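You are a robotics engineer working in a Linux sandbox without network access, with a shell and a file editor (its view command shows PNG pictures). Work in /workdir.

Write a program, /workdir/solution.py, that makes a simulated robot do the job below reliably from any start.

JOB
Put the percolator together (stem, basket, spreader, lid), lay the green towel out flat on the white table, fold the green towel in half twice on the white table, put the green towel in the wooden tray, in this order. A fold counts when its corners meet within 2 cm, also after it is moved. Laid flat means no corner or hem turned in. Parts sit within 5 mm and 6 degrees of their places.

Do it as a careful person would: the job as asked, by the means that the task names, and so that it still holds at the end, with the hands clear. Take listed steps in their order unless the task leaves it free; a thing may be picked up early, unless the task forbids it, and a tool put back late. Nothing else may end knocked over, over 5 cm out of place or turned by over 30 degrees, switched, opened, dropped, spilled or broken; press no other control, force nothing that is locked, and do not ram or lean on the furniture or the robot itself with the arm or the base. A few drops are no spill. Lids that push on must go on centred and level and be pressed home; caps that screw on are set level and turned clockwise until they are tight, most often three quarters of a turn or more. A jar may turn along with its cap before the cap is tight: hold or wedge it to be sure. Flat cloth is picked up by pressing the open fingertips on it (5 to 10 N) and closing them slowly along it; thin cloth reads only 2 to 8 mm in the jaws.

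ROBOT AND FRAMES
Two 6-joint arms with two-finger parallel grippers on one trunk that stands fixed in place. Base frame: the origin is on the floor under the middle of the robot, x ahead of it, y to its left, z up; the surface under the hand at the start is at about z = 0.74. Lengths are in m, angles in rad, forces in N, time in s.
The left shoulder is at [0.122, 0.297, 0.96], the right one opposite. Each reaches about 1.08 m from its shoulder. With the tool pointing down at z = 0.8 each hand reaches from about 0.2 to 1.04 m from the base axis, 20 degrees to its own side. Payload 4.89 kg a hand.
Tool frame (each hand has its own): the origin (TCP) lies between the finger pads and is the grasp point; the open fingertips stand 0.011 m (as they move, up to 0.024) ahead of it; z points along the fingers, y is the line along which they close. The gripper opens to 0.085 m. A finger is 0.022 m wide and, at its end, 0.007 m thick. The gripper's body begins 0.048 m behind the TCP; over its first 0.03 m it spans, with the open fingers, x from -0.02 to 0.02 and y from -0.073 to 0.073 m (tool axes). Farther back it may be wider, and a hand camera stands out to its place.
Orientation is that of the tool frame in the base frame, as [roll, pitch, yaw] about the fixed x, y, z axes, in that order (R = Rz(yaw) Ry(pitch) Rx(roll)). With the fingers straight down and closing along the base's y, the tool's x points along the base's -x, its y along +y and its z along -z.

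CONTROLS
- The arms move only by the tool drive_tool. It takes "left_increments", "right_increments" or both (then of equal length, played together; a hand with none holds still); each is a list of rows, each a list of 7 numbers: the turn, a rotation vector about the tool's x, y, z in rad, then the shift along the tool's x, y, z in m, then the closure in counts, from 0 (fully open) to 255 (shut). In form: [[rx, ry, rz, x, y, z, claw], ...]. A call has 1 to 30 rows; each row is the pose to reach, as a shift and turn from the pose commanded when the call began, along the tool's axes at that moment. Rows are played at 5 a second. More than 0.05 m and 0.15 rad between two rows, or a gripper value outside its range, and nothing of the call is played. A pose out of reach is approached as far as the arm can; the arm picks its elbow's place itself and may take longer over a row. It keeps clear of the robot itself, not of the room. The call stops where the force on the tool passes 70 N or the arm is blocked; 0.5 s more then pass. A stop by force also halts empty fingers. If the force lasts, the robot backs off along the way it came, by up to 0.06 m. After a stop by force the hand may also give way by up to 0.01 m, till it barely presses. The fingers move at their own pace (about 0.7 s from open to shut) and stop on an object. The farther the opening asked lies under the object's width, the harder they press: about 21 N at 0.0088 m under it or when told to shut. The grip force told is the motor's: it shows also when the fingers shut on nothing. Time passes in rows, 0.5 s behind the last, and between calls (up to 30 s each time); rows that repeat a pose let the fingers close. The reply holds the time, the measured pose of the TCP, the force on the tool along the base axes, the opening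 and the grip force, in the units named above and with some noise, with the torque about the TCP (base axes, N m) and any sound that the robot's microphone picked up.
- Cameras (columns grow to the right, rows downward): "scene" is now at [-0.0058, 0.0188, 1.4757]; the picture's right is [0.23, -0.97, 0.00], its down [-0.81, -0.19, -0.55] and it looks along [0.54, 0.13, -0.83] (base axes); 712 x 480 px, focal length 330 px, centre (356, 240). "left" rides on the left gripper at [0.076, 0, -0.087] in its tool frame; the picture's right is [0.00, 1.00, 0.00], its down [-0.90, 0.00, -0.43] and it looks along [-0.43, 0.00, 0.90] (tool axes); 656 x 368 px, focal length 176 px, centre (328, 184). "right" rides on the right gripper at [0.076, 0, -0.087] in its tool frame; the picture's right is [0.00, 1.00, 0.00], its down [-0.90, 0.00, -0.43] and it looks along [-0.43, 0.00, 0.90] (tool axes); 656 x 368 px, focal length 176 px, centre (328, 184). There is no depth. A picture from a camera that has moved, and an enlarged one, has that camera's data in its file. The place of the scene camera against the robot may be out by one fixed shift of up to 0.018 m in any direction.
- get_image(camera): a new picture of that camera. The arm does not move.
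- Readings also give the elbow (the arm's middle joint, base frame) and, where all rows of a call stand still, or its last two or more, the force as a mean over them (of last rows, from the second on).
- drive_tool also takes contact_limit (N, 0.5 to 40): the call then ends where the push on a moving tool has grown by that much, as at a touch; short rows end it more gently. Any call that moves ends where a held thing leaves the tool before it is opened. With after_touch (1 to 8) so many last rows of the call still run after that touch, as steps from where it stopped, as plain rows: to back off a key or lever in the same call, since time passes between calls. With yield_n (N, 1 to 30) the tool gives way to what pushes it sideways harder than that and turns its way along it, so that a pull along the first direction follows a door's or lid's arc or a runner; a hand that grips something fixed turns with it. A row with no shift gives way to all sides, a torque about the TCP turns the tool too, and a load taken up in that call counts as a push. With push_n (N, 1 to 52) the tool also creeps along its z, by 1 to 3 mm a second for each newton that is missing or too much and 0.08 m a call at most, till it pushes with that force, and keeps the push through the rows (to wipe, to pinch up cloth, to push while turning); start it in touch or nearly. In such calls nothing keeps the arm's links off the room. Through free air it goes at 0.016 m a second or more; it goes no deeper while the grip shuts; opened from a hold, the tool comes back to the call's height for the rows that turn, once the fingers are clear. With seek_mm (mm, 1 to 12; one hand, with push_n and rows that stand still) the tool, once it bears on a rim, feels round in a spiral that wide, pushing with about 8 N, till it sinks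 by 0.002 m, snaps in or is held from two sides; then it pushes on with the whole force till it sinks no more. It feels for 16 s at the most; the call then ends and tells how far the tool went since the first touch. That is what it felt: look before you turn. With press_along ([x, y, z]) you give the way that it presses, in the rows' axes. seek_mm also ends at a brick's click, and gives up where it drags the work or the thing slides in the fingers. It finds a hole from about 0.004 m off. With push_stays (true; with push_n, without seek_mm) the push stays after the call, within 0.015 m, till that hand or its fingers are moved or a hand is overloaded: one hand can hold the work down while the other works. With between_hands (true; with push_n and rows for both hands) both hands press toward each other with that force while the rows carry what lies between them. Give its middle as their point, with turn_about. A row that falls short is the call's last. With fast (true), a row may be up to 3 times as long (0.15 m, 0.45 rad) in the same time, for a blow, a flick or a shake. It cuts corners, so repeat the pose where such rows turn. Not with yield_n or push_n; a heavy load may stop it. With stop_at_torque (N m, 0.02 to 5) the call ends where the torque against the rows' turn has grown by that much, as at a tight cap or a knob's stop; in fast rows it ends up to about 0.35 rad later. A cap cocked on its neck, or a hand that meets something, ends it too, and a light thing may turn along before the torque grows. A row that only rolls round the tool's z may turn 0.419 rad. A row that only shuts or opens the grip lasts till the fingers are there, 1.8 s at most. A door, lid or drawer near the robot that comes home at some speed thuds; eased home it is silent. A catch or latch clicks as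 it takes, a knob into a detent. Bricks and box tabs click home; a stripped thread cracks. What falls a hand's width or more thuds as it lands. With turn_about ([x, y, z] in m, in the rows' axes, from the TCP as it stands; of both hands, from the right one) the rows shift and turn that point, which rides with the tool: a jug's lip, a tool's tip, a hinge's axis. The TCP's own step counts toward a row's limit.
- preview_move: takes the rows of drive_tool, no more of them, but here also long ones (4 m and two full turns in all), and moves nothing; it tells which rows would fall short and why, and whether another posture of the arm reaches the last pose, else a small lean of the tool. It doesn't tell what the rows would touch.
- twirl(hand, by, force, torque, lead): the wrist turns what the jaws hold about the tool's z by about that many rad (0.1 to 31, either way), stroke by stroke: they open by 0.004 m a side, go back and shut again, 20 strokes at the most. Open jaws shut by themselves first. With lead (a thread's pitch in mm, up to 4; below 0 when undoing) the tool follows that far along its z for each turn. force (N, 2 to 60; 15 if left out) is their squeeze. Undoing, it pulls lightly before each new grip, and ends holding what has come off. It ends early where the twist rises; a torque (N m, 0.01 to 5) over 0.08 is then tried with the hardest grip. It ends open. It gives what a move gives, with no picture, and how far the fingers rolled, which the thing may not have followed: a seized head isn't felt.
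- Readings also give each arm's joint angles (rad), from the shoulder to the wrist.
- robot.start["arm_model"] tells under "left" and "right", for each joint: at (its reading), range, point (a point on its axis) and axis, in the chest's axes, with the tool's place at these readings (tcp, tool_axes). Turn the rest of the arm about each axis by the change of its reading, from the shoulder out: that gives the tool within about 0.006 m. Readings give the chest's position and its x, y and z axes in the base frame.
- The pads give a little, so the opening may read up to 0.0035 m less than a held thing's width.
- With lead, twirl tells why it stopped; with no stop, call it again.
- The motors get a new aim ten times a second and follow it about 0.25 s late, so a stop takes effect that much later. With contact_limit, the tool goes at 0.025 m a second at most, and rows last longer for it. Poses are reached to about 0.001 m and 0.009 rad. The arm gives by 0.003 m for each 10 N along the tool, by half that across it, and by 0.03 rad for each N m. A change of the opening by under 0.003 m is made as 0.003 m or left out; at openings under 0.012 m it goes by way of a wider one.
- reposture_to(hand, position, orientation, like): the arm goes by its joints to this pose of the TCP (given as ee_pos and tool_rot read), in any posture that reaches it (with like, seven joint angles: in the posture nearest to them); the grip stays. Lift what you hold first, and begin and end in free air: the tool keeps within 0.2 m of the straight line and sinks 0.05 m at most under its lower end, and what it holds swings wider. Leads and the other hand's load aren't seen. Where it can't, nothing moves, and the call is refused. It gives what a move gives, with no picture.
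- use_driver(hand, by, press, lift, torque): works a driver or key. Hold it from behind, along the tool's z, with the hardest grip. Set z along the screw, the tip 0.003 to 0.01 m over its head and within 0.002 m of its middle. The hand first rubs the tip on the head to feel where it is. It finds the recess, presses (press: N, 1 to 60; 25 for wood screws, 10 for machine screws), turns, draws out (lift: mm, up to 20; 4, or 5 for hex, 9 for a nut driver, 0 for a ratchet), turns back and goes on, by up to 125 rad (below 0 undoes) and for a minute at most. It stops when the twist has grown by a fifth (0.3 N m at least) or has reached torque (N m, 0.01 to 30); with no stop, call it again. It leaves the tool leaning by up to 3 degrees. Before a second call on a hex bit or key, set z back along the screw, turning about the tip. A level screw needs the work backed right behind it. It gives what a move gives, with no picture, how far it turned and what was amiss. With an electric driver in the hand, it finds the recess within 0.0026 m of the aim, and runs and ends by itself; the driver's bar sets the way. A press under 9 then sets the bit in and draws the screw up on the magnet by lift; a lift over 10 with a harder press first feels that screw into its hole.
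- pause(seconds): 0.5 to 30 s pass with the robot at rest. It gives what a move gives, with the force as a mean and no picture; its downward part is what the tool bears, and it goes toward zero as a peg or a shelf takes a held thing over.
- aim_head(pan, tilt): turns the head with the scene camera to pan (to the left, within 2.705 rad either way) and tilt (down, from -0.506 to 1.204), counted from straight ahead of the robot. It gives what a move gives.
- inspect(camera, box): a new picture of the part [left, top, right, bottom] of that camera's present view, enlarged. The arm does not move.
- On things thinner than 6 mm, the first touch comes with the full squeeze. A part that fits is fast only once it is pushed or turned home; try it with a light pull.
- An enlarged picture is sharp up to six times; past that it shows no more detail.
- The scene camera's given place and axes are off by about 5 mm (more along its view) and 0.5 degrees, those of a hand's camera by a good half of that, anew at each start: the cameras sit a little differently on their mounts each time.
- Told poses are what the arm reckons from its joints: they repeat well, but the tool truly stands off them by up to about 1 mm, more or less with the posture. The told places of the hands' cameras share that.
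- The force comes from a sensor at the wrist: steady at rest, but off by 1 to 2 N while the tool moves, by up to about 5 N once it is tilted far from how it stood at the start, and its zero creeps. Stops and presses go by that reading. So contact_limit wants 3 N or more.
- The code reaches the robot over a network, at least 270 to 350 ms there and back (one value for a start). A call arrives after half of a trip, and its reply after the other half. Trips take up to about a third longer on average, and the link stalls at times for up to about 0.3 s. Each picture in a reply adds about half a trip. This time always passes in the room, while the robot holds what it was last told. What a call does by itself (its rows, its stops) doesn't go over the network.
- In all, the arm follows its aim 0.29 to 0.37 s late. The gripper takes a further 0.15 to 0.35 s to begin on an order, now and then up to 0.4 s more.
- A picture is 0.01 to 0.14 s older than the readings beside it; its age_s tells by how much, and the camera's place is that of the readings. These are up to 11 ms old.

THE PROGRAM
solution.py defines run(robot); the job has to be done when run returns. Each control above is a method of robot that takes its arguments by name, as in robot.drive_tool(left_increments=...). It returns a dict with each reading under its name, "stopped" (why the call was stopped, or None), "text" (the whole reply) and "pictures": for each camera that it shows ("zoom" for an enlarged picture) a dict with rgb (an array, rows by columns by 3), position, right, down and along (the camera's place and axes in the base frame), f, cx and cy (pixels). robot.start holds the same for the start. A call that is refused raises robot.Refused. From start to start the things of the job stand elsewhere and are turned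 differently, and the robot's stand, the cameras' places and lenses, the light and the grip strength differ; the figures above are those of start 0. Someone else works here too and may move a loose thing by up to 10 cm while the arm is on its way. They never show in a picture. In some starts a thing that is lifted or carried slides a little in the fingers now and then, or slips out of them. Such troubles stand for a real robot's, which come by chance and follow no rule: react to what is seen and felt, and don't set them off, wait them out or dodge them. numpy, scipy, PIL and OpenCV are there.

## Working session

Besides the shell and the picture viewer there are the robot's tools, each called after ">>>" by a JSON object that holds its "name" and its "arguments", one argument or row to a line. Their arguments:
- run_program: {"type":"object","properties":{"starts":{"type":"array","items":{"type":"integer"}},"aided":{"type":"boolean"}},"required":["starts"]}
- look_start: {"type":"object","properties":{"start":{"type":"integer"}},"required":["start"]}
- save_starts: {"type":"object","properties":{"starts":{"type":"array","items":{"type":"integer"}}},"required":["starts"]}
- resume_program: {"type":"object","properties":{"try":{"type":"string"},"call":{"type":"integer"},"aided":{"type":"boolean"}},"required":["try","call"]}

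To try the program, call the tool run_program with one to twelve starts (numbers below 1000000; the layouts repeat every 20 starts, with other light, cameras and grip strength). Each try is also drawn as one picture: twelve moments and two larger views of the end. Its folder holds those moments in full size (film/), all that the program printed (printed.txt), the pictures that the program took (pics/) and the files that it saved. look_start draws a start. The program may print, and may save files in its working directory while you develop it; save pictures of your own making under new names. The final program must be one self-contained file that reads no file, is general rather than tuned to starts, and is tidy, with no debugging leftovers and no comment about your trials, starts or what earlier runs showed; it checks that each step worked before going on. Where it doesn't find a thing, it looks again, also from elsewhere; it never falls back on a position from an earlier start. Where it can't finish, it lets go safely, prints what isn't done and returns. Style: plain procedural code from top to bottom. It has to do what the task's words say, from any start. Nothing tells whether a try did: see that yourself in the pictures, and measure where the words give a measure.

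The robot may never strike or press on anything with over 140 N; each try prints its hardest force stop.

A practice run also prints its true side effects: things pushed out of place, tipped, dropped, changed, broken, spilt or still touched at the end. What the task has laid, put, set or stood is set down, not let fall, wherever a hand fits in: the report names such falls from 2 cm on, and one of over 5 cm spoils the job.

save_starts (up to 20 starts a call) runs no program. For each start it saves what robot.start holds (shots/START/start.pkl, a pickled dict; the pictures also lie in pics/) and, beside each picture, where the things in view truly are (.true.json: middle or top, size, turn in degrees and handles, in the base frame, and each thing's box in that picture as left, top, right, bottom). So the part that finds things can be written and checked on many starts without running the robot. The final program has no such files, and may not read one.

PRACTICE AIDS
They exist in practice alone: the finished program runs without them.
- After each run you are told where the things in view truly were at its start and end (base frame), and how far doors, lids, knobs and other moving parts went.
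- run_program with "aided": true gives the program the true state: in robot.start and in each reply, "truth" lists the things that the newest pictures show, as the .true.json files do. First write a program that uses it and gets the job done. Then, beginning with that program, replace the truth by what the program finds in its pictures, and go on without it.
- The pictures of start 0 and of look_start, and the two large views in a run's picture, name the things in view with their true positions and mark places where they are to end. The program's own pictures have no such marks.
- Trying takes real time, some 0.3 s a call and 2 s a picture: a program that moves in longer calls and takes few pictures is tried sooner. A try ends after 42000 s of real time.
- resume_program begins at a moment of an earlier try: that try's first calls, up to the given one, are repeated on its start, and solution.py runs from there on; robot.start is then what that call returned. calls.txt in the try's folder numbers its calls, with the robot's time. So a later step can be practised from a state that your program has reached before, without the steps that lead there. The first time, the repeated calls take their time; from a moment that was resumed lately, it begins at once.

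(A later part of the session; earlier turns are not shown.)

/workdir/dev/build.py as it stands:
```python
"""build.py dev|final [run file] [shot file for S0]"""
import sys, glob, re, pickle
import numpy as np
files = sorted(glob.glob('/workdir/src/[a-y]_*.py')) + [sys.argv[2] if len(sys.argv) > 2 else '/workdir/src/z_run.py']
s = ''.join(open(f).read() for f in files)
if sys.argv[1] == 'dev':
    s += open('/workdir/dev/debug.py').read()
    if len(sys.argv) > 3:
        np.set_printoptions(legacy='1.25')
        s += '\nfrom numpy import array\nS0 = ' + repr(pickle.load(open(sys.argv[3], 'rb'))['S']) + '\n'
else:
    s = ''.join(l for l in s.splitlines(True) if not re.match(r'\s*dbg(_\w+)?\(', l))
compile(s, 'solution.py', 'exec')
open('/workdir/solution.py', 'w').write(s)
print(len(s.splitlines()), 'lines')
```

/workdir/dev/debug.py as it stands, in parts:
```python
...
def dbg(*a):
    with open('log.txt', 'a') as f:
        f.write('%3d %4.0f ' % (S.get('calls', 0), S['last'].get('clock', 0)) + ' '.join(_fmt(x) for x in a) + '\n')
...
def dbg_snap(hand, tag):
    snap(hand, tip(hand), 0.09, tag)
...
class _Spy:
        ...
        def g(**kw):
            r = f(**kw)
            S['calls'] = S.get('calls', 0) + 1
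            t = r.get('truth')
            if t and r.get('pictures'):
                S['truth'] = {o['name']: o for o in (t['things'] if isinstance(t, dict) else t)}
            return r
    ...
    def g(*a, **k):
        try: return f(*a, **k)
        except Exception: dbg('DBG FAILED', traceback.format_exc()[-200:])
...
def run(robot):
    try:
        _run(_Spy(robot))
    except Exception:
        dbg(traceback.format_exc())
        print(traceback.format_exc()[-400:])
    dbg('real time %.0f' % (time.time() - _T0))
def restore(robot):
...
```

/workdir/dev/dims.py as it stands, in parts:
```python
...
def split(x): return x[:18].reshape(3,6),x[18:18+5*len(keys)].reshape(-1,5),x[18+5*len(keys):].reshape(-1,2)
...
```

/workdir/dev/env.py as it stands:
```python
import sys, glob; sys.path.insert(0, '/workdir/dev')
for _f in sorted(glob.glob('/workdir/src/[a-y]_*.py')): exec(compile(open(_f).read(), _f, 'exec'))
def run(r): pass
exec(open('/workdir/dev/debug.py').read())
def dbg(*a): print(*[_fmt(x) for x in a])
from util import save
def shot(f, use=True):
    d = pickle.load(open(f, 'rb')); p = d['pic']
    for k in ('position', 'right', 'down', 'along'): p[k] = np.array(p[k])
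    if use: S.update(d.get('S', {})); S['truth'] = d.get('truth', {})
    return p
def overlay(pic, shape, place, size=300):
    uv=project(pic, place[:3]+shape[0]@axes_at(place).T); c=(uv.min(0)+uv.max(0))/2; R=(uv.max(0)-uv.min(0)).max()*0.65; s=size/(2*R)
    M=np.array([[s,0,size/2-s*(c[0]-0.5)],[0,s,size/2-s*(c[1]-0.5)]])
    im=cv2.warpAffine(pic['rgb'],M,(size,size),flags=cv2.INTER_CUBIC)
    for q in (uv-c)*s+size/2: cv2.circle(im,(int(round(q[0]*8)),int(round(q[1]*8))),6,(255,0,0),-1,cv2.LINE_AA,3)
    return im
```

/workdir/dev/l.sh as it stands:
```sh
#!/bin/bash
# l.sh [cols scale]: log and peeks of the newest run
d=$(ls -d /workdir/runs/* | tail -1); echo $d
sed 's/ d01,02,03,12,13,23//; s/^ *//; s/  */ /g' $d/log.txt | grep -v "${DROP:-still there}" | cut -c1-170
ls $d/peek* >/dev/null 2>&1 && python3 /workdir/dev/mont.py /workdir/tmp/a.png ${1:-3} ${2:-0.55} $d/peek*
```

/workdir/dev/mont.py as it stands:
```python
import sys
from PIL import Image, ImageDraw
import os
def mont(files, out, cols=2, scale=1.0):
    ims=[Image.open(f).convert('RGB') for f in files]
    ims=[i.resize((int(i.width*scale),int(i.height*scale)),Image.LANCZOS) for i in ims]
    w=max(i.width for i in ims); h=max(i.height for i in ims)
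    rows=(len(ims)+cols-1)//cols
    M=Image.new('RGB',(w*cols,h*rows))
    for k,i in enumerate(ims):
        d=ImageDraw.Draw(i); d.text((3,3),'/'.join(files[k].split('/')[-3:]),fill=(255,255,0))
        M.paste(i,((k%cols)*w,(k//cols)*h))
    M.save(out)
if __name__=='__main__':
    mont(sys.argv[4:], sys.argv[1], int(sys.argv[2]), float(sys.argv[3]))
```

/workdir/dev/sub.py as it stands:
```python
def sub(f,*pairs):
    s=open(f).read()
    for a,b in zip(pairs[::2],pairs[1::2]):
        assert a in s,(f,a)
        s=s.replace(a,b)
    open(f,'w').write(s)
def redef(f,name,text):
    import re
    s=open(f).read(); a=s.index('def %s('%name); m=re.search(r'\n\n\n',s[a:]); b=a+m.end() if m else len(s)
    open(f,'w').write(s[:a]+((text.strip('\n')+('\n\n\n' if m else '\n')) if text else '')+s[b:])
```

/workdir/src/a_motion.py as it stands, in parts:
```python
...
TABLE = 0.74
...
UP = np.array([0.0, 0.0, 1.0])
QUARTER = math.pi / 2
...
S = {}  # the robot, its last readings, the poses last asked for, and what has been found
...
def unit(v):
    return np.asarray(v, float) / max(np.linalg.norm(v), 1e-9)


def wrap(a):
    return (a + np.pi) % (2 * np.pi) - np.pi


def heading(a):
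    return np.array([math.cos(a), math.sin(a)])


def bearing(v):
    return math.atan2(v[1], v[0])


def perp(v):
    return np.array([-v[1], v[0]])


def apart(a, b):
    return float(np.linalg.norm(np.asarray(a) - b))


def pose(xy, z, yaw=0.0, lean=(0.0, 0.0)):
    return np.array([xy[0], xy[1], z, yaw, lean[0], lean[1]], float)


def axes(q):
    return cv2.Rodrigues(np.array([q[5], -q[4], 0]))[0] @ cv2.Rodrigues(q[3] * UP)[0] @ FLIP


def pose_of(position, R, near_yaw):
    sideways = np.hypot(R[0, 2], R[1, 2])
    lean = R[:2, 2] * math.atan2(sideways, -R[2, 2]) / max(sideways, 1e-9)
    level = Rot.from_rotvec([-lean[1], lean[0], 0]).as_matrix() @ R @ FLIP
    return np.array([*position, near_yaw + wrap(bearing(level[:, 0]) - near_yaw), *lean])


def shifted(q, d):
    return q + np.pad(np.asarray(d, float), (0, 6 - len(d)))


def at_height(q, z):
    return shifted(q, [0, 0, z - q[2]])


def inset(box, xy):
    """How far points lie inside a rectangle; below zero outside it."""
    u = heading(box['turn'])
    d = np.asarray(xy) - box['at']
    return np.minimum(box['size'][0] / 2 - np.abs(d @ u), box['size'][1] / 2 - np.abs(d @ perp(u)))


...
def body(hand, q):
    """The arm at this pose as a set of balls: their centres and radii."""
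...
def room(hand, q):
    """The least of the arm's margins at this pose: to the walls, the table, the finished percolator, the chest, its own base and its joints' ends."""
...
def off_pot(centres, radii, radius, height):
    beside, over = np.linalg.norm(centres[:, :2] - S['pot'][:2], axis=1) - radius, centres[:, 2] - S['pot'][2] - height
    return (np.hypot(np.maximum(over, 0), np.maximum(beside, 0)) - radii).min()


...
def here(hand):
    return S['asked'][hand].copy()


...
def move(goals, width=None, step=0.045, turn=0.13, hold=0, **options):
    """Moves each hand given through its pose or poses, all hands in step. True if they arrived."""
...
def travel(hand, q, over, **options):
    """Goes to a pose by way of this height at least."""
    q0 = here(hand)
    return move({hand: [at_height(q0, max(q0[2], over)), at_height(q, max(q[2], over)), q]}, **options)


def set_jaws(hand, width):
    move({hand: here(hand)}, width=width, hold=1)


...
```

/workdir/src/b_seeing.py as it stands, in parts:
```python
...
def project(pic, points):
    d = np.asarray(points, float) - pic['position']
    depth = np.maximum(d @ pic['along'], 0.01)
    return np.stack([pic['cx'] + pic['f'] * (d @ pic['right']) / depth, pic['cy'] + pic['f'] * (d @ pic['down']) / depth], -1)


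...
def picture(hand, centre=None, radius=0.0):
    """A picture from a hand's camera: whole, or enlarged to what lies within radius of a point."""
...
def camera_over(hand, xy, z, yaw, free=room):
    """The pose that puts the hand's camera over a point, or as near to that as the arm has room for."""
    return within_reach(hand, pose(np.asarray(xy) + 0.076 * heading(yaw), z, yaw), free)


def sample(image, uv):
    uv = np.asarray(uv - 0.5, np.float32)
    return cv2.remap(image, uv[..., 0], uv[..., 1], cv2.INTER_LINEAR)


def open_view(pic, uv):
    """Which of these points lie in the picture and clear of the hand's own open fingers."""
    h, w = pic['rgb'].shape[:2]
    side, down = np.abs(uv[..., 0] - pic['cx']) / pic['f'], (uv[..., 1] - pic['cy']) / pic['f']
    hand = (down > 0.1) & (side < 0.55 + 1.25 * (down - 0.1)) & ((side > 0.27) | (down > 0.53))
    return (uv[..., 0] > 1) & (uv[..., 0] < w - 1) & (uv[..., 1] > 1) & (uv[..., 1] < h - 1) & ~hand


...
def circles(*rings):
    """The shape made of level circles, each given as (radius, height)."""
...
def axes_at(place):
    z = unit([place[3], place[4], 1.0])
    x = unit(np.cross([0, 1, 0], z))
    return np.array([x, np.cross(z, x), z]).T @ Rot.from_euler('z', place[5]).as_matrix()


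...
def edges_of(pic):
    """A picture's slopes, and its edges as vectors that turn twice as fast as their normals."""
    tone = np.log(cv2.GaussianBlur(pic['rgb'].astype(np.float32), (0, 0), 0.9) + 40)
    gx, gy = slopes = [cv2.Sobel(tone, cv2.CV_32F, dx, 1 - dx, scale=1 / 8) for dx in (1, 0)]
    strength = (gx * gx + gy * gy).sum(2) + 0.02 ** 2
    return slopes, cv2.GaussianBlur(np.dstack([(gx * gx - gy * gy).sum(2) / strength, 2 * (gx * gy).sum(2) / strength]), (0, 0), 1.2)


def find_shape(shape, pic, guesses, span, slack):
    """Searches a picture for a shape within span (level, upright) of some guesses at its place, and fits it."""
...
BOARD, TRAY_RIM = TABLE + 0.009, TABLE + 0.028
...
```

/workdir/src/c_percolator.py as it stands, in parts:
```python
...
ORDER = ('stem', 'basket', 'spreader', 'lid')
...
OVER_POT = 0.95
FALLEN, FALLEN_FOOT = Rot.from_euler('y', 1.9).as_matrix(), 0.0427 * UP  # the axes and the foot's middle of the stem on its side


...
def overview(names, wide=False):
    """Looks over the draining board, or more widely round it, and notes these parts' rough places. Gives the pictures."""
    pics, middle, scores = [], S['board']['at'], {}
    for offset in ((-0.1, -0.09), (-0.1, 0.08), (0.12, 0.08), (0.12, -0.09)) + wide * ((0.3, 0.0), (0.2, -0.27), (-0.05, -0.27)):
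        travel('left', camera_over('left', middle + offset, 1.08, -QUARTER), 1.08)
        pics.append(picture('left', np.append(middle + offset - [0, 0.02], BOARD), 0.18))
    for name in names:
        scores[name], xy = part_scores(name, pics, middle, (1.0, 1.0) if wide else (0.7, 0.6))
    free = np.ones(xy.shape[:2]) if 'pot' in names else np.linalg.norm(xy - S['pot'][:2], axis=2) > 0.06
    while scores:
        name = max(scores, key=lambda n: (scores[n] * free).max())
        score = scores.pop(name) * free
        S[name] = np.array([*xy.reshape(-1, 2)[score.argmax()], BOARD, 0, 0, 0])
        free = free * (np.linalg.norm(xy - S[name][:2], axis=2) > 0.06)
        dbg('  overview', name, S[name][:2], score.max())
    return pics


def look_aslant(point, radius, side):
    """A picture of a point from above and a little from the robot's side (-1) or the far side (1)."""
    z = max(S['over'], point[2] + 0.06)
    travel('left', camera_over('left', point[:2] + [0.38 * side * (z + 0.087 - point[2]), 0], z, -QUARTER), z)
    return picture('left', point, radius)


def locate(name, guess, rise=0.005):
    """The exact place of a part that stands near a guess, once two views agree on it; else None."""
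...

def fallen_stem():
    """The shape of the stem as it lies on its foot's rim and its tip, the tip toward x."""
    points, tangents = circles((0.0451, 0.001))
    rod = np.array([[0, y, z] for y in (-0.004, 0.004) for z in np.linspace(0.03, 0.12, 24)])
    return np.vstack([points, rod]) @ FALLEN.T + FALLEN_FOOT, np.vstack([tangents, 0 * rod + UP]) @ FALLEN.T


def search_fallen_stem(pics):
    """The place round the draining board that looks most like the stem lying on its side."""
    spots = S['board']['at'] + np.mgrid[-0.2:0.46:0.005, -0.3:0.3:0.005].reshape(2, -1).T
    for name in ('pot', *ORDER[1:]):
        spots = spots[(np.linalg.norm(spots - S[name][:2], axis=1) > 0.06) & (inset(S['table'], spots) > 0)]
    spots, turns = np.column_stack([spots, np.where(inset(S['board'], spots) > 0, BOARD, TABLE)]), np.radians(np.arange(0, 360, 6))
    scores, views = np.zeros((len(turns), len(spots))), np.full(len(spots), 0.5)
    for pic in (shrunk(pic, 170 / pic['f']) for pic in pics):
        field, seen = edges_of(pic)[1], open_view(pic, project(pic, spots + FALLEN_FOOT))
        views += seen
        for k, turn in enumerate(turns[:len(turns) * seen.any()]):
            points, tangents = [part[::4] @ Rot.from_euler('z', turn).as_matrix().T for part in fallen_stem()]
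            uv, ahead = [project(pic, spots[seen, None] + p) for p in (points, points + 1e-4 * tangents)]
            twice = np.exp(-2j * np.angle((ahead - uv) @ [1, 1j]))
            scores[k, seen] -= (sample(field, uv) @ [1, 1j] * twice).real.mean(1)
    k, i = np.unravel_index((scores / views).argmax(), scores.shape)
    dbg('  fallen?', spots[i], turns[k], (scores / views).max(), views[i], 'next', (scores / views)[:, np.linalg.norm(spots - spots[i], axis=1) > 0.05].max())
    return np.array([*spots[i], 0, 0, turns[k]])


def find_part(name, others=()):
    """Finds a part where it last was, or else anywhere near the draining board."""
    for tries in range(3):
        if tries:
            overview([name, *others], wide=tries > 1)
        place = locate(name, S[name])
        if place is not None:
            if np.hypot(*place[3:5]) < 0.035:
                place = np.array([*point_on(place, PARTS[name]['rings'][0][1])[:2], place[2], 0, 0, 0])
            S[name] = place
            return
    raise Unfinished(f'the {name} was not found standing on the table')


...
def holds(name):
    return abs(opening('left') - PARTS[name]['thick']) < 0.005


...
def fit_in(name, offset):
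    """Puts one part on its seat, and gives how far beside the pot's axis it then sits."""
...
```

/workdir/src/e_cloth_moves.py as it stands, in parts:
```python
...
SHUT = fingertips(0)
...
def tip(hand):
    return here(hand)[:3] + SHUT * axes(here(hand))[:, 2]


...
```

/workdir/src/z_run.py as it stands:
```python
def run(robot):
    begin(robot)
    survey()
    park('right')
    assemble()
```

View /workdir/tmp/a.png

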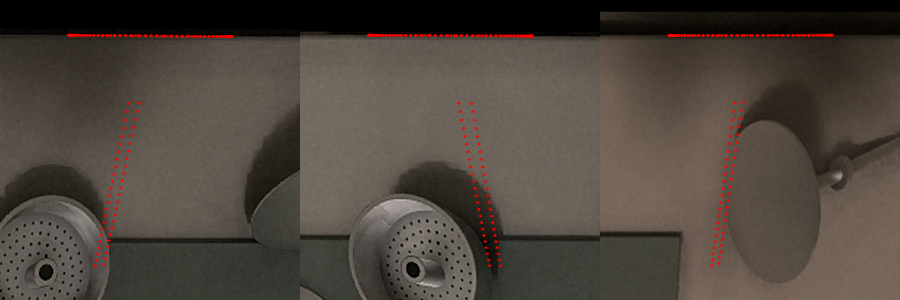

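```bash
cd /workdir; python3 - <<'EOF'
exec(open('/workdir/dev/sub.py').read())
b='/workdir/src/b_seeing.py'; c='/workdir/src/c_percolator.py'
redef(b,'shrunk','')
redef(c,'fallen_stem',''); redef(c,'search_fallen_stem','')
sub(c," Gives the pictures.","","    return pics\n","",
"FALLEN, FALLEN_FOOT = Rot.from_euler('y', 1.9).as_matrix(), 0.0427 * UP  # the axes and the foot's middle of the stem on its side\n","",
"""    for tries in range(3):
        if tries:
            overview([name, *others], wide=tries > 1)
        place = locate(name, S[name])
""","""    for tries in range(5):
        if tries and not (name == 'stem' and tries % 2 == 0 and raise_stem()):
            overview([name, *others], wide=tries > 1)
        place = locate(name, S[name])
""")
open('/workdir/src/c_stem.py','w').write('''

# ---------------------------------------------------------------- a stem that has fallen over
# It lies on its foot's rim and its tip. The place of such a stem is under the middle of its foot, with the tip toward x.

FALLEN, FALLEN_FOOT = Rot.from_euler('y', 1.9).as_matrix(), 0.0427 * UP


def fallen_stem(every=1):
    points, tangents = circles((0.0451, 0.001))
    rod = np.array([[0, y, z] for y in (-0.004, 0.004) for z in np.linspace(0.03, 0.12, 22)])
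    return np.vstack([points, rod])[::every] @ FALLEN.T + FALLEN_FOOT, np.vstack([tangents, 0 * rod + UP])[::every] @ FALLEN.T


def off_parts(xy):
    return np.min([np.linalg.norm(xy - S[name][:2], axis=-1) for name in ('pot', *ORDER[1:])], 0)


def search_fallen_stem(pics):
    """The place round the draining board that looks most like the fallen stem in all these pictures."""
    spots = S['board']['at'] + np.mgrid[-0.2:0.46:0.005, -0.3:0.3:0.005].reshape(2, -1).T
    spots = spots[(off_parts(spots) > 0.05) & (inset(S['table'], spots) > 0)]
    spots, turns = np.column_stack([spots, np.where(inset(S['board'], spots) > -0.01, BOARD, TABLE)]), np.radians(np.arange(0, 360, 6))
    views = [(pic, edges_of(pic)[1], open_view(pic, project(pic, spots + FALLEN_FOOT))) for pic in pics]
    best = (-1,)
    for turn in turns:
        points, tangents = [part @ Rot.from_euler('z', turn).as_matrix().T for part in fallen_stem(4)]
        support = np.zeros((len(spots), len(points)))
        for pic, field, seen in views:
            uv, ahead = [project(pic, spots[:, None] + p) for p in (points, points + 1e-4 * tangents)]
            support -= seen[:, None] * (sample(field, uv) @ [1, 1j] * np.exp(-2j * np.angle((ahead - uv) @ [1, 1j]))).real
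        scores = np.tanh(support / 0.25 / (1 + sum(seen for _, _, seen in views))[:, None]).mean(1)
        best = max(best, (scores.max(), *spots[scores.argmax()], 0, 0, turn))
    dbg('  fallen?', best)
    return np.array(best[1:])


def find_fallen_stem():
    """The place of the stem lying on its side, once two close views agree on it; else None."""
    pics, last = [], None
    for offset in ((0.0, -0.1), (0.03, 0.12), (0.18, 0.1), (0.33, 0.1), (0.25, -0.1)):
        travel('left', camera_over('left', S['board']['at'] + offset, 1.0, -QUARTER), 1.0)
        pics.append(picture('left'))
    guess = search_fallen_stem(pics)
    for side in (1, -1, 0.5, -0.5):
        pic = look_aslant(guess[:3] + [*(0.05 * heading(guess[5])), 0.04], 0.1, side)
        place, share = find_shape(fallen_stem(), pic, [shifted(guess, [0, 0, 0, 0, 0, a]) for a in (-0.08, 0, 0.08)], (0.01, 0.01), [0.01, 0.01, 0.003, 0.04, 0.04, 0.1])
        dbg('  fallen #%d' % S['n'], place, share)
        if share > 0.5:
            if last is not None and apart(place[:2], last[:2]) < 0.006 and abs(place[5] - last[5]) < 0.1:
                return (place + last) / 2
            guess = last = place
    return None


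def raise_stem():
    """Finds the fallen stem, takes it by its rod and stands it on a free spot. Where the hand has no room to lean,
    it first moves the stem. True if it was stood up."""
    def free(hand, q):
        return min(room(hand, q), off_pot(*body(hand, q), 0.06, 0.13), 0.025)
    for _ in range(3):
        lying = find_fallen_stem()
        if lying is None:
            break
        way, A = heading(lying[5]), axes_at(lying) @ FALLEN
        foot = lying[:3] + axes_at(lying) @ FALLEN_FOOT

        def grip_at(yaw, lean, aside):
            q = pose((0, 0), 0, yaw, lean * way + aside * perp(way))
            return shifted(q, foot + 0.085 * A[:, 2] + (0.008 - SHUT) * axes(q)[:, 2])
        grips = [(wrap(lying[5] + flip), lean, aside) for flip in (np.pi, 0) for lean in np.arange(-0.25, 0.6, 0.1) for aside in (0, -0.25, 0.25)]
        yaw, lean, aside = max(grips, key=lambda g: 60 * free('left', grip_at(*g)) + g[1] - abs(g[2]) - 0.45 * (heading(g[0]) @ way > 0))
        grip, stand = grip_at(yaw, lean, aside), lean > 0.1
        tilt, options = (max(0.25, 0.6 - lean) if stand else 1.9), []
        spots = S['board']['at'] + np.mgrid[0:0.31:0.02, -0.08:0.1:0.02].reshape(2, -1).T
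        for spot in spots[(off_parts(spots) > 0.115) & (np.abs(inset(S['board'], spots)) > 0.045)]:
            for turn in np.arange(16) * np.pi / 8:
                B = Rot.from_euler('yz', [tilt, turn]).as_matrix()
                base = np.array([*spot, BOARD if inset(S['board'], spot) > 0 else TABLE])
                q = pose_of(base + 0.045 * math.sin(tilt) * UP + B @ A.T @ (grip[:3] - foot), B @ A.T @ axes(grip), 0)
                later = pose(spot, 0.87, -QUARTER) if stand else pose(q[:2], q[2], wrap(turn + np.pi), -0.4 * heading(turn))
                path = [q, later] + [at_height(grip + t * (q - grip), 1.0) for t in (0.3, 0.6, 1)]
                options.append((min(off_parts(q[:2]) - 0.08, *(free('left', p) for p in path)) - 0.002 * abs(q[3] - grip[3]), q, base))
        worth, goal, base = max(options, key=lambda o: o[0], default=(-1, 0, 0))
        dbg('  raise', yaw, lean, aside, free('left', grip), worth, goal, base)
        if min(worth, free('left', grip)) < -0.012:
            break
        back = -axes(grip)[:, 2]
        travel('left', shifted(grip, 0.04 * back), 0.98, width=0.035, step=0.03)
        move({'left': grip}, step=0.005, contact_limit=5)
        set_jaws('left', 0)
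        dbg_snap('left', 'rod')
        if holds('stem') and travel('left', shifted(goal, 0.03 * UP), 1.0, step=0.02, turn=0.1):
            move({'left': shifted(goal, -0.003 * UP)}, step=0.003, contact_limit=3)
            dbg_snap('left', 'down')
            S['stem'] = np.array([*base, 0, 0, 0])
        set_jaws('left', 0.03)
        move({'left': shifted(here('left'), -0.08 * axes(here('left'))[:, 2])}, step=0.01)
        move({'left': at_height(here('left'), 1.0)}, width=0.085)
        if stand:
            return True
    return False
''')
EOF
cat > dev/r4.py <<'EOF'


def run(robot):
    restore(robot)
    S['assembled'], S['over'] = False, OVER_POT
    overview(list(ORDER))
    S['stem'][:2] = S['board']['at'] + [0.1, 0.02]
    fit_in('stem', np.zeros(3))
    dbg('DONE')
EOF
python3 dev/build.py dev dev/r4.py runs/061_start42/shot030.pkl
```

```text
1801 lines
```

>>> {"name": "resume_program", "arguments": {
  "try": "061_start42",
  "call": 49,
  "aided": true
}}

```text
start 42: the program ran to its end; ended at 314 s after 109 calls; force stops 0; side effects: none; picture: runs/073_start42/film.png
truly, at the start (base frame, m): pump stem middle [0.648, 0.604, 0.811], turned -35.0 degrees; coffee basket middle [0.478, 0.563, 0.769], turned -90.0 degrees; spreader disc middle [0.361, 0.549, 0.757], turned 91.0 degrees; percolator lid middle [0.33, 0.403, 0.767], turned 21.0 degrees; green towel middle [0.541, 0.205, 0.757], its own corners [[0.518, 0.331, 0.741], [0.453, 0.234, 0.741], [0.621, 0.144, 0.741], [0.587, 0.323, 0.741]], 31% lying open; white table top [0.675, 0.095, 0.74], turned -90.0 degrees; linen tray top [0.498, -0.316, 0.745], turned -84.0 degrees; percolator pot middle [0.546, 0.435, 0.814], turned -90.0 degrees; draining board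 middle [0.475, 0.495, 0.744], turned -90.0 degrees
truly, at the end (base frame, m): pump stem middle [0.751, 0.654, 0.763], turned -71.0 degrees; coffee basket middle [0.478, 0.563, 0.769], turned -90.0 degrees; spreader disc middle [0.361, 0.549, 0.757], turned 91.0 degrees; percolator lid middle [0.33, 0.403, 0.767], turned 21.0 degrees; green towel middle [0.541, 0.205, 0.757], its own corners [[0.518, 0.331, 0.741], [0.453, 0.234, 0.741], [0.621, 0.144, 0.741], [0.587, 0.323, 0.741]], 31% lying open; white table top [0.675, 0.095, 0.74], turned -90.0 degrees; linen tray top [0.498, -0.316, 0.745], turned -84.0 degrees; percolator pot middle [0.546, 0.435, 0.814], turned -90.0 degrees; draining board middle [0.475, 0.495, 0.744], turned -90.0 degrees; wooden tray middle [0.498, -0.316, 0.754], turned -84.0 degrees
~^^^^^^^^^^^^^
  File "solution.py", line 1692, in run
    fit_in('stem', np.zeros(3))
    ~~~~~~^^^^^^^^^^^^^^^^^^^^^
  File "solution.py", line 742, in fit_in
    find_part(name, later)
    ~~~~~~~~~^^^^^^^^^^^^^
  File "solution.py", line 620, in find_part
    raise Unfinished(f'the {name} was not found standing on the table')
<run_path>.Unfinished: the stem was not found standing on the table
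```

```bash
cd /workdir; DROP='overview [bsl][api]' dev/l.sh 4 0.6
```

```text
/workdir/runs/073_start42
11 109 overview stem [0.5655 0.4945] 0.438
13 113 seen stem #5 [ 0.5699 0.4941 0.7574 0.596 -0.0882] 0.375 err [-149.5 -164.6 47.5] tilt 31.1/109
15 117 seen stem #6 [ 0.5678 0.4968 0.7466 -0.0922 0.0919] 0.341 err [-188.9 -151.6 45. ] tilt 7.4/109
23 129 overview stem [0.5635 0.4945] 0.442
25 132 seen stem #11 [0.5675 0.494 0.7552 0.1714 0.0274] 0.364 err [-173.1 -158.3 53.3] tilt 9.8/109
27 136 seen stem #12 [ 0.5435 0.505 0.7526 -0.1272 0.0791] 0.330 err [-215.3 -144.2 51. ] tilt 8.5/109
37 150 fallen? (0.873 0.698 0.631 0.740 0 0 0.419)
39 173 fallen #18 [ 0.6996 0.6263 0.7389 -0.0615 0.1177 0.4693] 0.598
41 176 fallen #19 [ 0.6983 0.6258 0.7412 -0.0255 0.1163 0.4586] 0.758
41 176 raise 0.464 0.450 0.250 0.025 -0.114 [ 0.5907 0.5452 0.8343 2.8714 -1.9552 0.767 ] [0.5925 0.5355 0.749 ]
55 200 overview stem [0.5655 0.4945] 0.455
57 207 seen stem #27 [ 0.5685 0.4944 0.7554 0.0234 -0.184 ] 0.364 err [-181.1 -170.9 53.4] tilt 10.5/109
59 211 seen stem #28 [ 0.5529 0.5153 0.7505 -0.1739 -0.1339] 0.318 err [-208.6 -146.9 48.1] tilt 12.4/109
73 232 overview stem [0.5655 0.4945] 0.466
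75 239 seen stem #36 [ 0.5692 0.4961 0.7512 0.0881 -0.1756] 0.386 err [-176.5 -168.6 49. ] tilt 11.1/109
77 242 seen stem #37 [ 0.5508 0.5136 0.7496 0.0875 -0.0721] 0.318 err [-194.8 -144.8 48.2] tilt 6.5/109
87 257 fallen? (0.877 0.698 0.631 0.740 0 0 0.419)
89 275 fallen #43 [ 0.6997 0.6258 0.739 -0.0638 0.1264 0.4737] 0.606
91 279 fallen #44 [ 0.6986 0.6255 0.7413 -0.0328 0.1312 0.4654] 0.758
91 279 raise 0.470 0.450 0.250 0.025 -0.113 [ 0.5908 0.5454 0.8343 2.8873 -1.9662 0.7409] [0.5925 0.5355 0.749 ]
105 303 overview stem [0.5655 0.4945] 0.450
107 310 seen stem #52 [ 0.5677 0.4947 0.7547 0.047 -0.132 ] 0.386 err [-180.4 -167.4 53.1] tilt 8.0/109
109 313 seen stem #53 [ 0.5523 0.5137 0.7414 -0.0037 0.1664] 0.318 err [-198.9 -130.1 39.6] tilt 9.5/109
109 313 Traceback (most recent call last):
File "solution.py", line 1773, in run
_run(_Spy(robot))
~~~~^^^^^^^^^^^^^
File "solution.py", line 1692, in run
fit_in('stem', np.zeros(3))
~~~~~~^^^^^^^^^^^^^^^^^^^^^
File "solution.py", line 742, in fit_in
find_part(name, later)
~~~~~~~~~^^^^^^^^^^^^^
File "solution.py", line 620, in find_part
raise Unfinished(f'the {name} was not found standing on the table')
<run_path>.Unfinished: the stem was not found standing on the table

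109 313 real time 298
```

```bash
cd /workdir; sed -i 's/q = pose((0, 0), 0, yaw, lean \* way + aside \* perp(way))/q = pose((0, 0), 0, yaw, aside * perp(way) - lean * way)/' src/c_stem.py
cat > dev/r4.py <<'EOF'


def run(robot):
    restore(robot)
    S['assembled'], S['over'] = False, OVER_POT
    overview(list(ORDER))
    if raise_stem():
        fit_in('stem', np.zeros(3))
        dbg('DONE')
EOF
sed -i 's/        dbg(traceback.format_exc())/        dbg(" | ".join(traceback.format_exc().strip().split("\\n")[-4:]))/; s/print(traceback.format_exc()\[-400:\])/print(traceback.format_exc()[-150:])/' dev/debug.py
python3 dev/build.py dev dev/r4.py runs/061_start42/shot030.pkl
```

```text
1801 lines
```

>>> {"name": "resume_program", "arguments": {
  "try": "061_start42",
  "call": 49,
  "aided": true
}}

```text
start 42: the program ran to its end; ended at 155 s after 29 calls; force stops 0; side effects: none; picture: runs/074_start42/film.png
truly, at the start (base frame, m): pump stem middle [0.648, 0.604, 0.811], turned -35.0 degrees; coffee basket middle [0.478, 0.563, 0.769], turned -90.0 degrees; spreader disc middle [0.361, 0.549, 0.757], turned 91.0 degrees; percolator lid middle [0.33, 0.403, 0.767], turned 21.0 degrees; green towel middle [0.541, 0.205, 0.757], its own corners [[0.518, 0.331, 0.741], [0.453, 0.234, 0.741], [0.621, 0.144, 0.741], [0.587, 0.323, 0.741]], 31% lying open; white table top [0.675, 0.095, 0.74], turned -90.0 degrees; linen tray top [0.498, -0.316, 0.745], turned -84.0 degrees; percolator pot middle [0.546, 0.435, 0.814], turned -90.0 degrees; draining board middle [0.475, 0.495, 0.744], turned -90.0 degrees
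truly, at the end (base frame, m): pump stem middle [0.751, 0.654, 0.763], turned -71.0 degrees; coffee basket middle [0.478, 0.563, 0.769], turned -90.0 degrees; spreader disc middle [0.361, 0.549, 0.757], turned 91.0 degrees; percolator lid middle [0.33, 0.403, 0.767], turned 21.0 degrees; green towel middle [0.541, 0.205, 0.757], its own corners [[0.518, 0.331, 0.741], [0.453, 0.234, 0.741], [0.621, 0.144, 0.741], [0.587, 0.323, 0.741]], 31% lying open; white table top [0.675, 0.095, 0.74], turned -90.0 degrees; linen tray top [0.498, -0.316, 0.745], turned -84.0 degrees; percolator pot middle [0.546, 0.435, 0.814], turned -90.0 degrees; draining board middle [0.475, 0.495, 0.744], turned -90.0 degrees; wooden tray middle [0.498, -0.316, 0.754], turned -84.0 degrees
```

```bash
cd /workdir; DROP='overview' dev/l.sh 4 0.6; python3 dev/build.py dev dev/r4.py runs/061_start40/shot030.pkl
```

```text
/workdir/runs/074_start42
21 124 fallen? (0.861 0.698 0.631 0.740 0 0 0.419)
23 145 fallen #10 [ 0.6975 0.631 0.7388 -0.0029 0.0006 0.4214] 0.576
25 148 fallen #11 [ 0.6922 0.6412 0.7425 0.1258 -0.2519 0.3364] 0.856
27 152 fallen #12 [ 0.7024 0.6523 0.7831 0.2014 -0.523 0.2841] 0.712
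29 155 fallen #13 [ 0.6918 0.6424 0.7425 0.1189 -0.3024 0.333 ] 0.833
29 155 real time 69
1801 lines
```

>>> {"name": "resume_program", "arguments": {
  "try": "061_start40",
  "call": 51,
  "aided": true
}}

```text
start 40: the program ran to its end; ended at 151 s after 29 calls; force stops 0; side effects: none; picture: runs/075_start40/film.png
truly, at the start (base frame, m): pump stem middle [0.611, 0.65, 0.811], turned 152.0 degrees; coffee basket middle [0.445, 0.648, 0.769], turned 88.0 degrees; spreader disc middle [0.333, 0.6, 0.757], turned -102.0 degrees; percolator lid middle [0.339, 0.403, 0.765], turned -118.0 degrees; green towel middle [0.541, 0.255, 0.757], its own corners [[0.518, 0.381, 0.741], [0.453, 0.284, 0.741], [0.621, 0.194, 0.741], [0.587, 0.373, 0.741]], 31% lying open; white table top [0.675, 0.145, 0.74], turned -90.0 degrees; linen tray top [0.554, -0.25, 0.745], turned -73.0 degrees; percolator pot middle [0.546, 0.485, 0.814], turned -90.0 degrees; draining board middle [0.475, 0.545, 0.744], turned -90.0 degrees
truly, at the end (base frame, m): pump stem middle [0.621, 0.741, 0.763], turned 174.0 degrees; coffee basket middle [0.445, 0.648, 0.769], turned 88.0 degrees; spreader disc middle [0.333, 0.6, 0.757], turned -102.0 degrees; percolator lid middle [0.339, 0.403, 0.765], turned -118.0 degrees; green towel middle [0.541, 0.255, 0.757], its own corners [[0.518, 0.381, 0.741], [0.453, 0.284, 0.741], [0.621, 0.194, 0.741], [0.587, 0.373, 0.741]], 31% lying open; white table top [0.675, 0.145, 0.74], turned -90.0 degrees; linen tray top [0.554, -0.25, 0.745], turned -73.0 degrees; draining board middle [0.475, 0.545, 0.744], turned -90.0 degrees; percolator pot middle [0.546, 0.485, 0.814], turned -90.0 degrees; wooden tray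 middle [0.554, -0.25, 0.754], turned -73.0 degrees
```

```bash
cd /workdir; DROP='overview' dev/l.sh 4 0.6; python3 dev/mont.py tmp/a.png 3 0.7 runs/07[45]*/peek*
```

```text
/workdir/runs/075_start40
21 123 fallen? (0.730 0.488 0.766 0.740 0 0 4.712)
23 142 fallen #10 [ 0.4973 0.7754 0.7463 -0.0103 -0.0002 4.6973] 0.348
25 145 fallen #11 [0.4799 0.7736 0.7462 0.0118 0.0172 4.8007] 0.379
27 148 fallen #12 [ 0.4838 0.7813 0.7191 -0.0086 -0.007 4.7351] 0.402
29 150 fallen #13 [0.4787 0.7716 0.7572 0.0044 0.022 4.7839] 0.333
29 150 real time 130Traceback (most recent call last):
  File "/workdir/dev/mont.py", line 15, in <module>
    mont(sys.argv[4:], sys.argv[1], int(sys.argv[2]), float(sys.argv[3]))
    ~~~~^^^^^^^^^^^^^^^^^^^^^^^^^^^^^^^^^^^^^^^^^^^^^^^^^^^^^^^^^^^^^^^^^
  File "/workdir/dev/mont.py", line 5, in mont
    ims=[Image.open(f).convert('RGB') for f in files]
         ~~~~~~~~~~^^^
    fp = builtins.open(filename, "rb")
FileNotFoundError: [Errno 2] No such file or directory: 'runs/07[45]*/peek*'
```

```bash
cd /workdir; cat > dev/t.py <<'EOF'
exec(open('/workdir/dev/env.py').read())
ims=[]
for k,p in ((10,[0.6975,0.631,0.7388,-0.0029,0.0006,0.4214]),(11,[0.6922,0.6412,0.7425,0.1258,-0.2519,0.3364]),(12,[0.7024,0.6523,0.7831,0.2014,-0.523,0.2841])):
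    ims.append(overlay(shot('/workdir/runs/074_start42/shot%03d.pkl'%k),fallen_stem(3),np.array(p),400))
ims.append(overlay(shot('/workdir/runs/073_start42/shot019.pkl'),fallen_stem(3),np.array([0.6983,0.6258,0.7412,-0.0255,0.1163,0.4586]),400))
row=[]
for k in range(5,10):
    row.append(overlay(shot('/workdir/runs/075_start40/shot%03d.pkl'%k),fallen_stem(9),np.array([0.62,0.685,0.749,0,0,1.5]),320))
cv2.imwrite('/workdir/tmp/a.png',np.vstack([np.hstack(ims),np.hstack(row)])[...,::-1])
EOF
python3 dev/t.py
```

```text
(no output)
```

View /workdir/tmp/a.png

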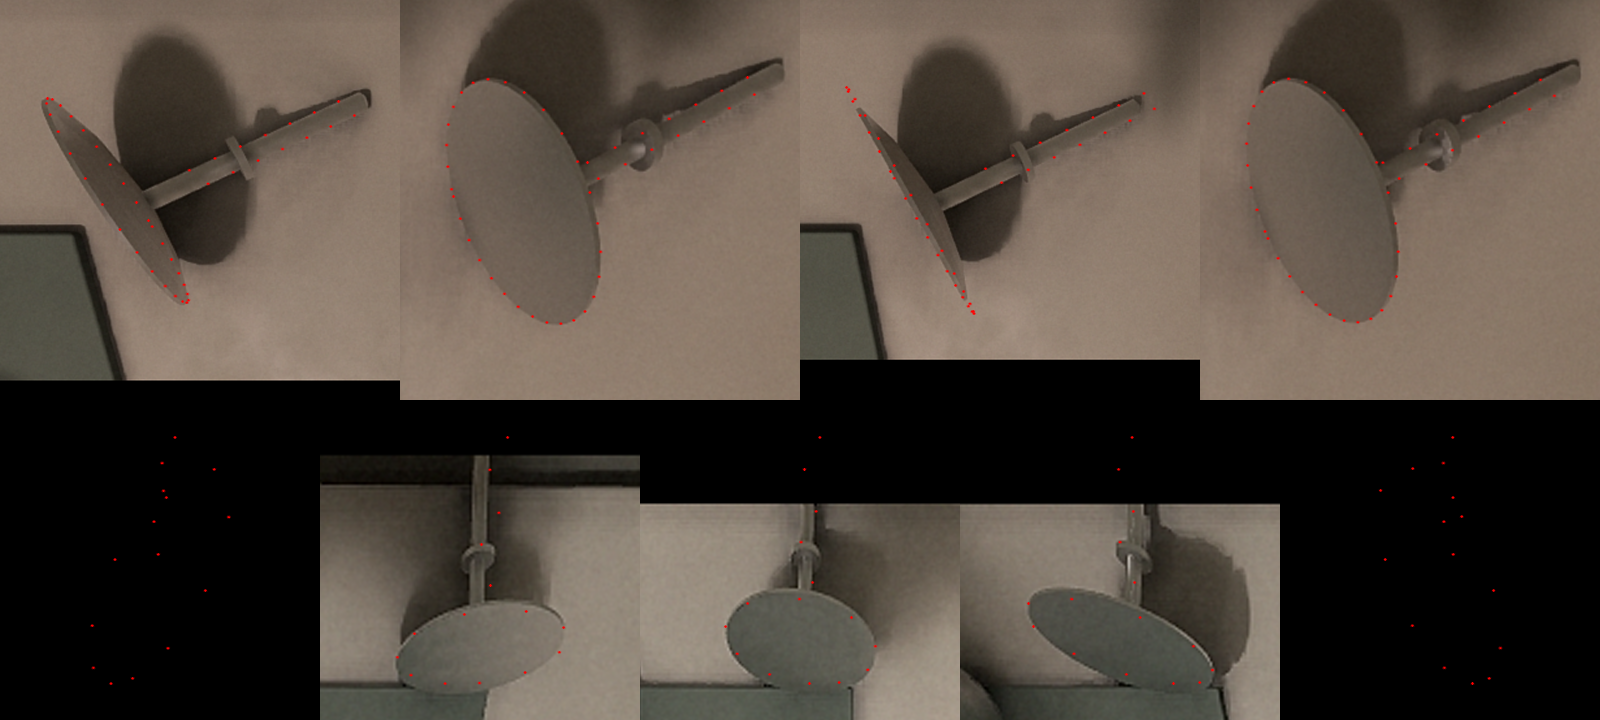

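```bash
cd /workdir; python3 - <<'EOF'
exec(open('/workdir/dev/sub.py').read())
f='/workdir/src/c_stem.py'
redef(f,'find_fallen_stem','''
def find_fallen_stem():
    """The middle of the fallen stem's foot and the point on its rod to take it by, once two close views agree; else None."""
    pics, seen = [], []
    for offset in ((-0.08, -0.1), (-0.05, 0.1), (0.07, 0.1), (0.2, 0.1), (0.32, 0.0), (0.18, -0.1), (0.1, -0.02)):
        travel('left', camera_over('left', S['board']['at'] + offset, 1.02, 0), 1.02)
        pics.append(picture('left'))
    guess = search_fallen_stem(pics)
    middle = guess[:3] + [*(0.05 * heading(guess[5])), 0.04]
    for k in (1, -1, 0.4, -0.4):
        travel('left', camera_over('left', middle[:2] - 0.05 * heading(guess[5] + k), OVER_POT + 0.02, 0), OVER_POT)
        guesses = [shifted(guess, [0, 0, 0, 0, 0, a]) for a in (-0.08, 0, 0.08)]
        place, share = find_shape(fallen_stem(), picture('left', middle, 0.1), guesses, (0.01, 0), [0.01, 0.01, 0.002, 0.02, 0.02, 0.1])
        points = place[:3] + (FALLEN_FOOT + np.outer([0, 0.085], FALLEN[:, 2])) @ axes_at(place).T
        dbg('  fallen #%d' % S['n'], *points, share)
        if share > 0.45:
            for earlier in seen:
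                if apart(points[1], earlier[1]) < 0.008:
                    return (points + earlier) / 2
            seen.append(points)
    return None
''')
sub(f,"""        way, A = heading(lying[5]), axes_at(lying) @ FALLEN
        foot = lying[:3] + axes_at(lying) @ FALLEN_FOOT
""","""        foot, rod = lying
        way, A = unit((rod - foot)[:2]), Rot.from_euler('yz', [math.acos(unit(rod - foot)[2]), bearing(rod - foot)]).as_matrix()
""","foot + 0.085 * A[:, 2] + (0.008 - SHUT)","rod + (0.008 - SHUT)","wrap(lying[5] + flip)","wrap(bearing(way) + flip)",
"(inset(S['table'], spots) > 0)]","(inset(S['table'], spots) > 0.02)]")
EOF
python3 dev/build.py dev dev/r4.py runs/061_start42/shot030.pkl
```

```text
1805 lines
```

>>> {"name": "resume_program", "arguments": {
  "try": "061_start42",
  "call": 49,
  "aided": true
}}

```text
start 42: the program ran to its end; ended at 310 s after 90 calls; force stops 0; side effects: none; picture: runs/076_start42/film.png
truly, at the start (base frame, m): pump stem middle [0.648, 0.604, 0.811], turned -35.0 degrees; coffee basket middle [0.478, 0.563, 0.769], turned -90.0 degrees; spreader disc middle [0.361, 0.549, 0.757], turned 91.0 degrees; percolator lid middle [0.33, 0.403, 0.767], turned 21.0 degrees; green towel middle [0.541, 0.205, 0.757], its own corners [[0.518, 0.331, 0.741], [0.453, 0.234, 0.741], [0.621, 0.144, 0.741], [0.587, 0.323, 0.741]], 31% lying open; white table top [0.675, 0.095, 0.74], turned -90.0 degrees; linen tray top [0.498, -0.316, 0.745], turned -84.0 degrees; percolator pot middle [0.546, 0.435, 0.814], turned -90.0 degrees; draining board middle [0.475, 0.495, 0.744], turned -90.0 degrees
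truly, at the end (base frame, m): pump stem middle [0.534, 0.435, 0.815], turned 26.0 degrees; coffee basket middle [0.478, 0.563, 0.769], turned -90.0 degrees; spreader disc middle [0.361, 0.549, 0.757], turned 91.0 degrees; percolator lid middle [0.33, 0.403, 0.767], turned 21.0 degrees; green towel middle [0.541, 0.205, 0.757], its own corners [[0.518, 0.331, 0.741], [0.453, 0.234, 0.741], [0.621, 0.144, 0.741], [0.587, 0.323, 0.741]], 31% lying open; white table top [0.675, 0.095, 0.74], turned -90.0 degrees; linen tray top [0.498, -0.316, 0.745], turned -84.0 degrees; percolator pot middle [0.546, 0.435, 0.814], turned -90.0 degrees; draining board middle [0.475, 0.495, 0.744], turned -90.0 degrees; wooden tray middle [0.498, -0.316, 0.754], turned -84.0 degrees
```

```bash
cd /workdir; DROP='overview' dev/l.sh 4 0.6; python3 dev/build.py dev dev/r4.py runs/061_start40/shot030.pkl
```

```text
/workdir/runs/076_start42
25 131 fallen? (0.857 0.698 0.631 0.740 0 0 0.419)
27 158 fallen #12 [0.6965 0.6309 0.7828] [0.7699 0.6637 0.7553] 0.727
29 160 fallen #13 [0.6963 0.6304 0.783 ] [0.7697 0.6633 0.7555] 0.788
29 160 raise 0.421 -0.250 0.250 0.013 0.024 [0.7494 0.4667 0.7704 0.7854 0.0003 0.3538] [0.6925 0.4155 0.74 ]
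33 172 peek01 rod [[518,331,741],[453,234,741],[621,144,741],[587,323,741]] open 0.310 top 0.806 (116 213 69 190 160 182)
36 184 stopped: stopped in row 11 (left hand): the force on the tool changed by as much as was asked; the commanded pose now lies on the row's line, as far along as t 0.0
37 184 peek02 down [[518,331,741],[453,234,741],[621,144,741],[587,323,741]] open 0.310 top 0.806 (116 213 69 190 160 182)
54 210 fallen? (0.885 0.702 0.410 0.740 0 0 0.942)
56 230 fallen #23 [0.6994 0.4098 0.7832] [0.7493 0.4729 0.7559] 0.788
58 232 fallen #24 [0.6996 0.41 0.7827] [0.7493 0.4732 0.7553] 0.826
58 232 raise -2.238 0.350 0 0.025 0.024 [ 0.6925 0.4208 0.8379 -1.5708 0. 1.2994] [0.6925 0.4155 0.74 ]
62 246 peek03 rod [[518,331,741],[453,234,741],[621,144,741],[587,323,741]] open 0.310 top 0.806 (116 213 69 190 160 182)
65 259 stopped: stopped in row 11 (left hand): the force on the tool changed by as much as was asked; the commanded pose now lies on the row's line, as far along as t 0.0
66 259 peek04 down [[518,331,741],[453,234,741],[621,144,741],[587,323,741]] open 0.310 top 0.806 (116 213 69 190 160 182)
71 270 seen stem #27 [0.696 0.4195 0.7409 0.0194 0.0405] 0.830 err [2.2 3. 0.9] tilt 2.6/0
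73 273 seen stem #28 [ 0.6955 0.4189 0.7394 -0.0014 -0.0043] 0.886 err [ 0.4 -0.3 -0.6] tilt 0.3/0
73 273 grip stem -1.571 0.000 0.000 0.144
75 276 before the grip stem #29 [0.6955 0.4194 0.7402 0. 0. ] 0.625 err [0.5 0.4 0.2] tilt 0.0/0
81 289 in hand #30 [-0.0004 0.0001 -0.0008 0.0013 0.0082 0. ] 0.886 pot [-0. -0.0002] 0.532
85 302 stopped: stopped in row 5 (left hand): the force on the tool changed by as much as was asked; the commanded pose now lies on the row's line, as far along as th 0.0
85 302 lowered to [ 0.0004 0.0003 -0.0004] (-0.100 1.000 0.600)
90 309 seated stem #31 [0.5338 0.4349 0.7529 0. 0. ] 0.708 err [-0.2 -0.1 -0.1] tilt 0.0/0
90 309 offset [-0.0013 -0.0005 0. ] hub 0.857 pot [0.0002 0. ] 0.926
90 309 DONE
90 309 real time 231
1805 lines
```

>>> {"name": "resume_program", "arguments": {
  "try": "061_start40",
  "call": 51,
  "aided": true
}}

```text
start 40: the program ran to its end; ended at 163 s after 33 calls; force stops 0; side effects: none; picture: runs/077_start40/film.png
truly, at the start (base frame, m): pump stem middle [0.611, 0.65, 0.811], turned 152.0 degrees; coffee basket middle [0.445, 0.648, 0.769], turned 88.0 degrees; spreader disc middle [0.333, 0.6, 0.757], turned -102.0 degrees; percolator lid middle [0.339, 0.403, 0.765], turned -118.0 degrees; green towel middle [0.541, 0.255, 0.757], its own corners [[0.518, 0.381, 0.741], [0.453, 0.284, 0.741], [0.621, 0.194, 0.741], [0.587, 0.373, 0.741]], 31% lying open; white table top [0.675, 0.145, 0.74], turned -90.0 degrees; linen tray top [0.554, -0.25, 0.745], turned -73.0 degrees; percolator pot middle [0.546, 0.485, 0.814], turned -90.0 degrees; draining board middle [0.475, 0.545, 0.744], turned -90.0 degrees
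truly, at the end (base frame, m): pump stem middle [0.621, 0.741, 0.763], turned 174.0 degrees; coffee basket middle [0.445, 0.648, 0.769], turned 88.0 degrees; percolator lid middle [0.339, 0.403, 0.765], turned -118.0 degrees; green towel middle [0.541, 0.255, 0.757], its own corners [[0.518, 0.381, 0.741], [0.453, 0.284, 0.741], [0.621, 0.194, 0.741], [0.587, 0.373, 0.741]], 31% lying open; white table top [0.675, 0.145, 0.74], turned -90.0 degrees; linen tray top [0.554, -0.25, 0.745], turned -73.0 degrees; percolator pot middle [0.546, 0.485, 0.814], turned -90.0 degrees; draining board middle [0.475, 0.545, 0.744], turned -90.0 degrees; wooden tray middle [0.554, -0.25, 0.754], turned -73.0 degrees
```

```bash
cd /workdir; DROP='overview' dev/l.sh 4 0.6; python3 dev/mont.py tmp/a.png 3 0.7 runs/07[67]*/peek*
```

```text
/workdir/runs/077_start40
25 131 fallen? (0.684 0.643 0.582 0.749 0 0 3.037)
27 155 fallen #12 [0.6378 0.5892 0.7938] [0.5573 0.597 0.7675] 0.311
29 157 fallen #13 [0.6391 0.589 0.7895] [0.5582 0.5913 0.7634] 0.379
31 160 fallen #14 [0.6368 0.582 0.7856] [0.5578 0.5982 0.7586] 0.288
33 162 fallen #15 [0.6386 0.5875 0.7981] [0.5579 0.5945 0.7724] 0.318
33 162 real time 73
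```

```bash
cd /workdir; python3 - <<'EOF'
exec(open('/workdir/dev/sub.py').read())
f='/workdir/src/c_stem.py'
redef(f,'search_fallen_stem','''
def search_fallen_stem(pics):
    """The three places round the draining board that look most like the fallen stem in all these pictures."""
    spots = S['board']['at'] + np.mgrid[-0.2:0.46:0.005, -0.3:0.3:0.005].reshape(2, -1).T
    spots = spots[(off_parts(spots) > 0.05) & (inset(S['table'], spots) > 0.02)]
    spots, turns = np.column_stack([spots, np.interp(inset(S['board'], spots), [-0.03, 0], [TABLE, BOARD])]), np.radians(np.arange(0, 360, 6))
    views = [(pic, edges_of(pic)[1], open_view(pic, project(pic, spots + FALLEN_FOOT))) for pic in pics]
    scores, places = np.zeros((len(turns), len(spots))), []
    for k, turn in enumerate(turns):
        points, tangents = [part @ Rot.from_euler('z', turn).as_matrix().T for part in fallen_stem(4)]
        support = np.zeros((len(spots), len(points)))
        for pic, field, seen in views:
            uv, ahead = [project(pic, spots[:, None] + p) for p in (points, points + 1e-4 * tangents)]
            support -= seen[:, None] * (sample(field, uv) @ [1, 1j] * np.exp(-2j * np.angle((ahead - uv) @ [1, 1j]))).real
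        scores[k] = np.tanh(support / 0.12 / (1 + sum(seen for _, _, seen in views))[:, None]).mean(1)
    for _ in range(3):
        k, i = np.unravel_index(scores.argmax(), scores.shape)
        places.append(np.array([*spots[i], 0, 0, turns[k]]))
        dbg('  fallen?', places[-1], scores.max())
        scores[:, np.linalg.norm(spots - spots[i], axis=1) < 0.04] = -1
    return places
''')
s=open(f).read()
a=s.index("    guess = search_fallen_stem(pics)\n"); b=s.index("    return None\n",a)
body=s[a:b].split('\n',1)[1]
s=s[:a]+"    for guess in search_fallen_stem(pics):\n"+''.join('    '+l for l in body.splitlines(True))+s[b:]
s=s.replace("for k in (1, -1, 0.4, -0.4)","for k in (1, -1, 0)")
open(f,'w').write(s)
EOF
cat > dev/t.py <<'EOF'
exec(open('/workdir/dev/env.py').read())
for s,ks,parts in (('077_start40',range(5,12),((0.4465,0.6485),(0.3345,0.6005),(0.3385,0.4005))),('076_start42',range(5,12),((0.4775,0.5625),(0.3615,0.5485),(0.3295,0.4025))),('076_start42',range(16,23),((0.4775,0.5625),(0.3615,0.5485),(0.3295,0.4025)))):
    pics=[shot('/workdir/runs/%s/shot%03d.pkl'%(s,k)) for k in ks]
    for n,p in zip(ORDER[1:],parts): S[n]=np.array(p)
    search_fallen_stem(pics)
EOF
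python3 dev/t.py;  python3 dev/build.py dev dev/r4.py runs/061_start40/shot030.pkl
```

```text
  fallen? [0.6435 0.4865 0.749  0.     0.     3.1416] 0.866
  fallen? [0.6385 0.5915 0.749  0.     0.     3.1416] 0.835
  fallen? [0.4185 0.7565 0.74   0.     0.     4.6077] 0.803
  fallen? [0.6975 0.6305 0.74   0.     0.     0.4189] 0.918
  fallen? [0.6375 0.5405 0.749  0.     0.     3.1416] 0.897
  fallen? [0.6425 0.4405 0.749  0.     0.     3.1416] 0.839
  fallen? [0.7025 0.4105 0.74   0.     0.     0.9425] 0.977
  fallen? [0.6375 0.5355 0.749  0.     0.     3.1416] 0.913
  fallen? [0.7375 0.7105 0.74   0.     0.     4.7124] 0.873
1808 lines
```

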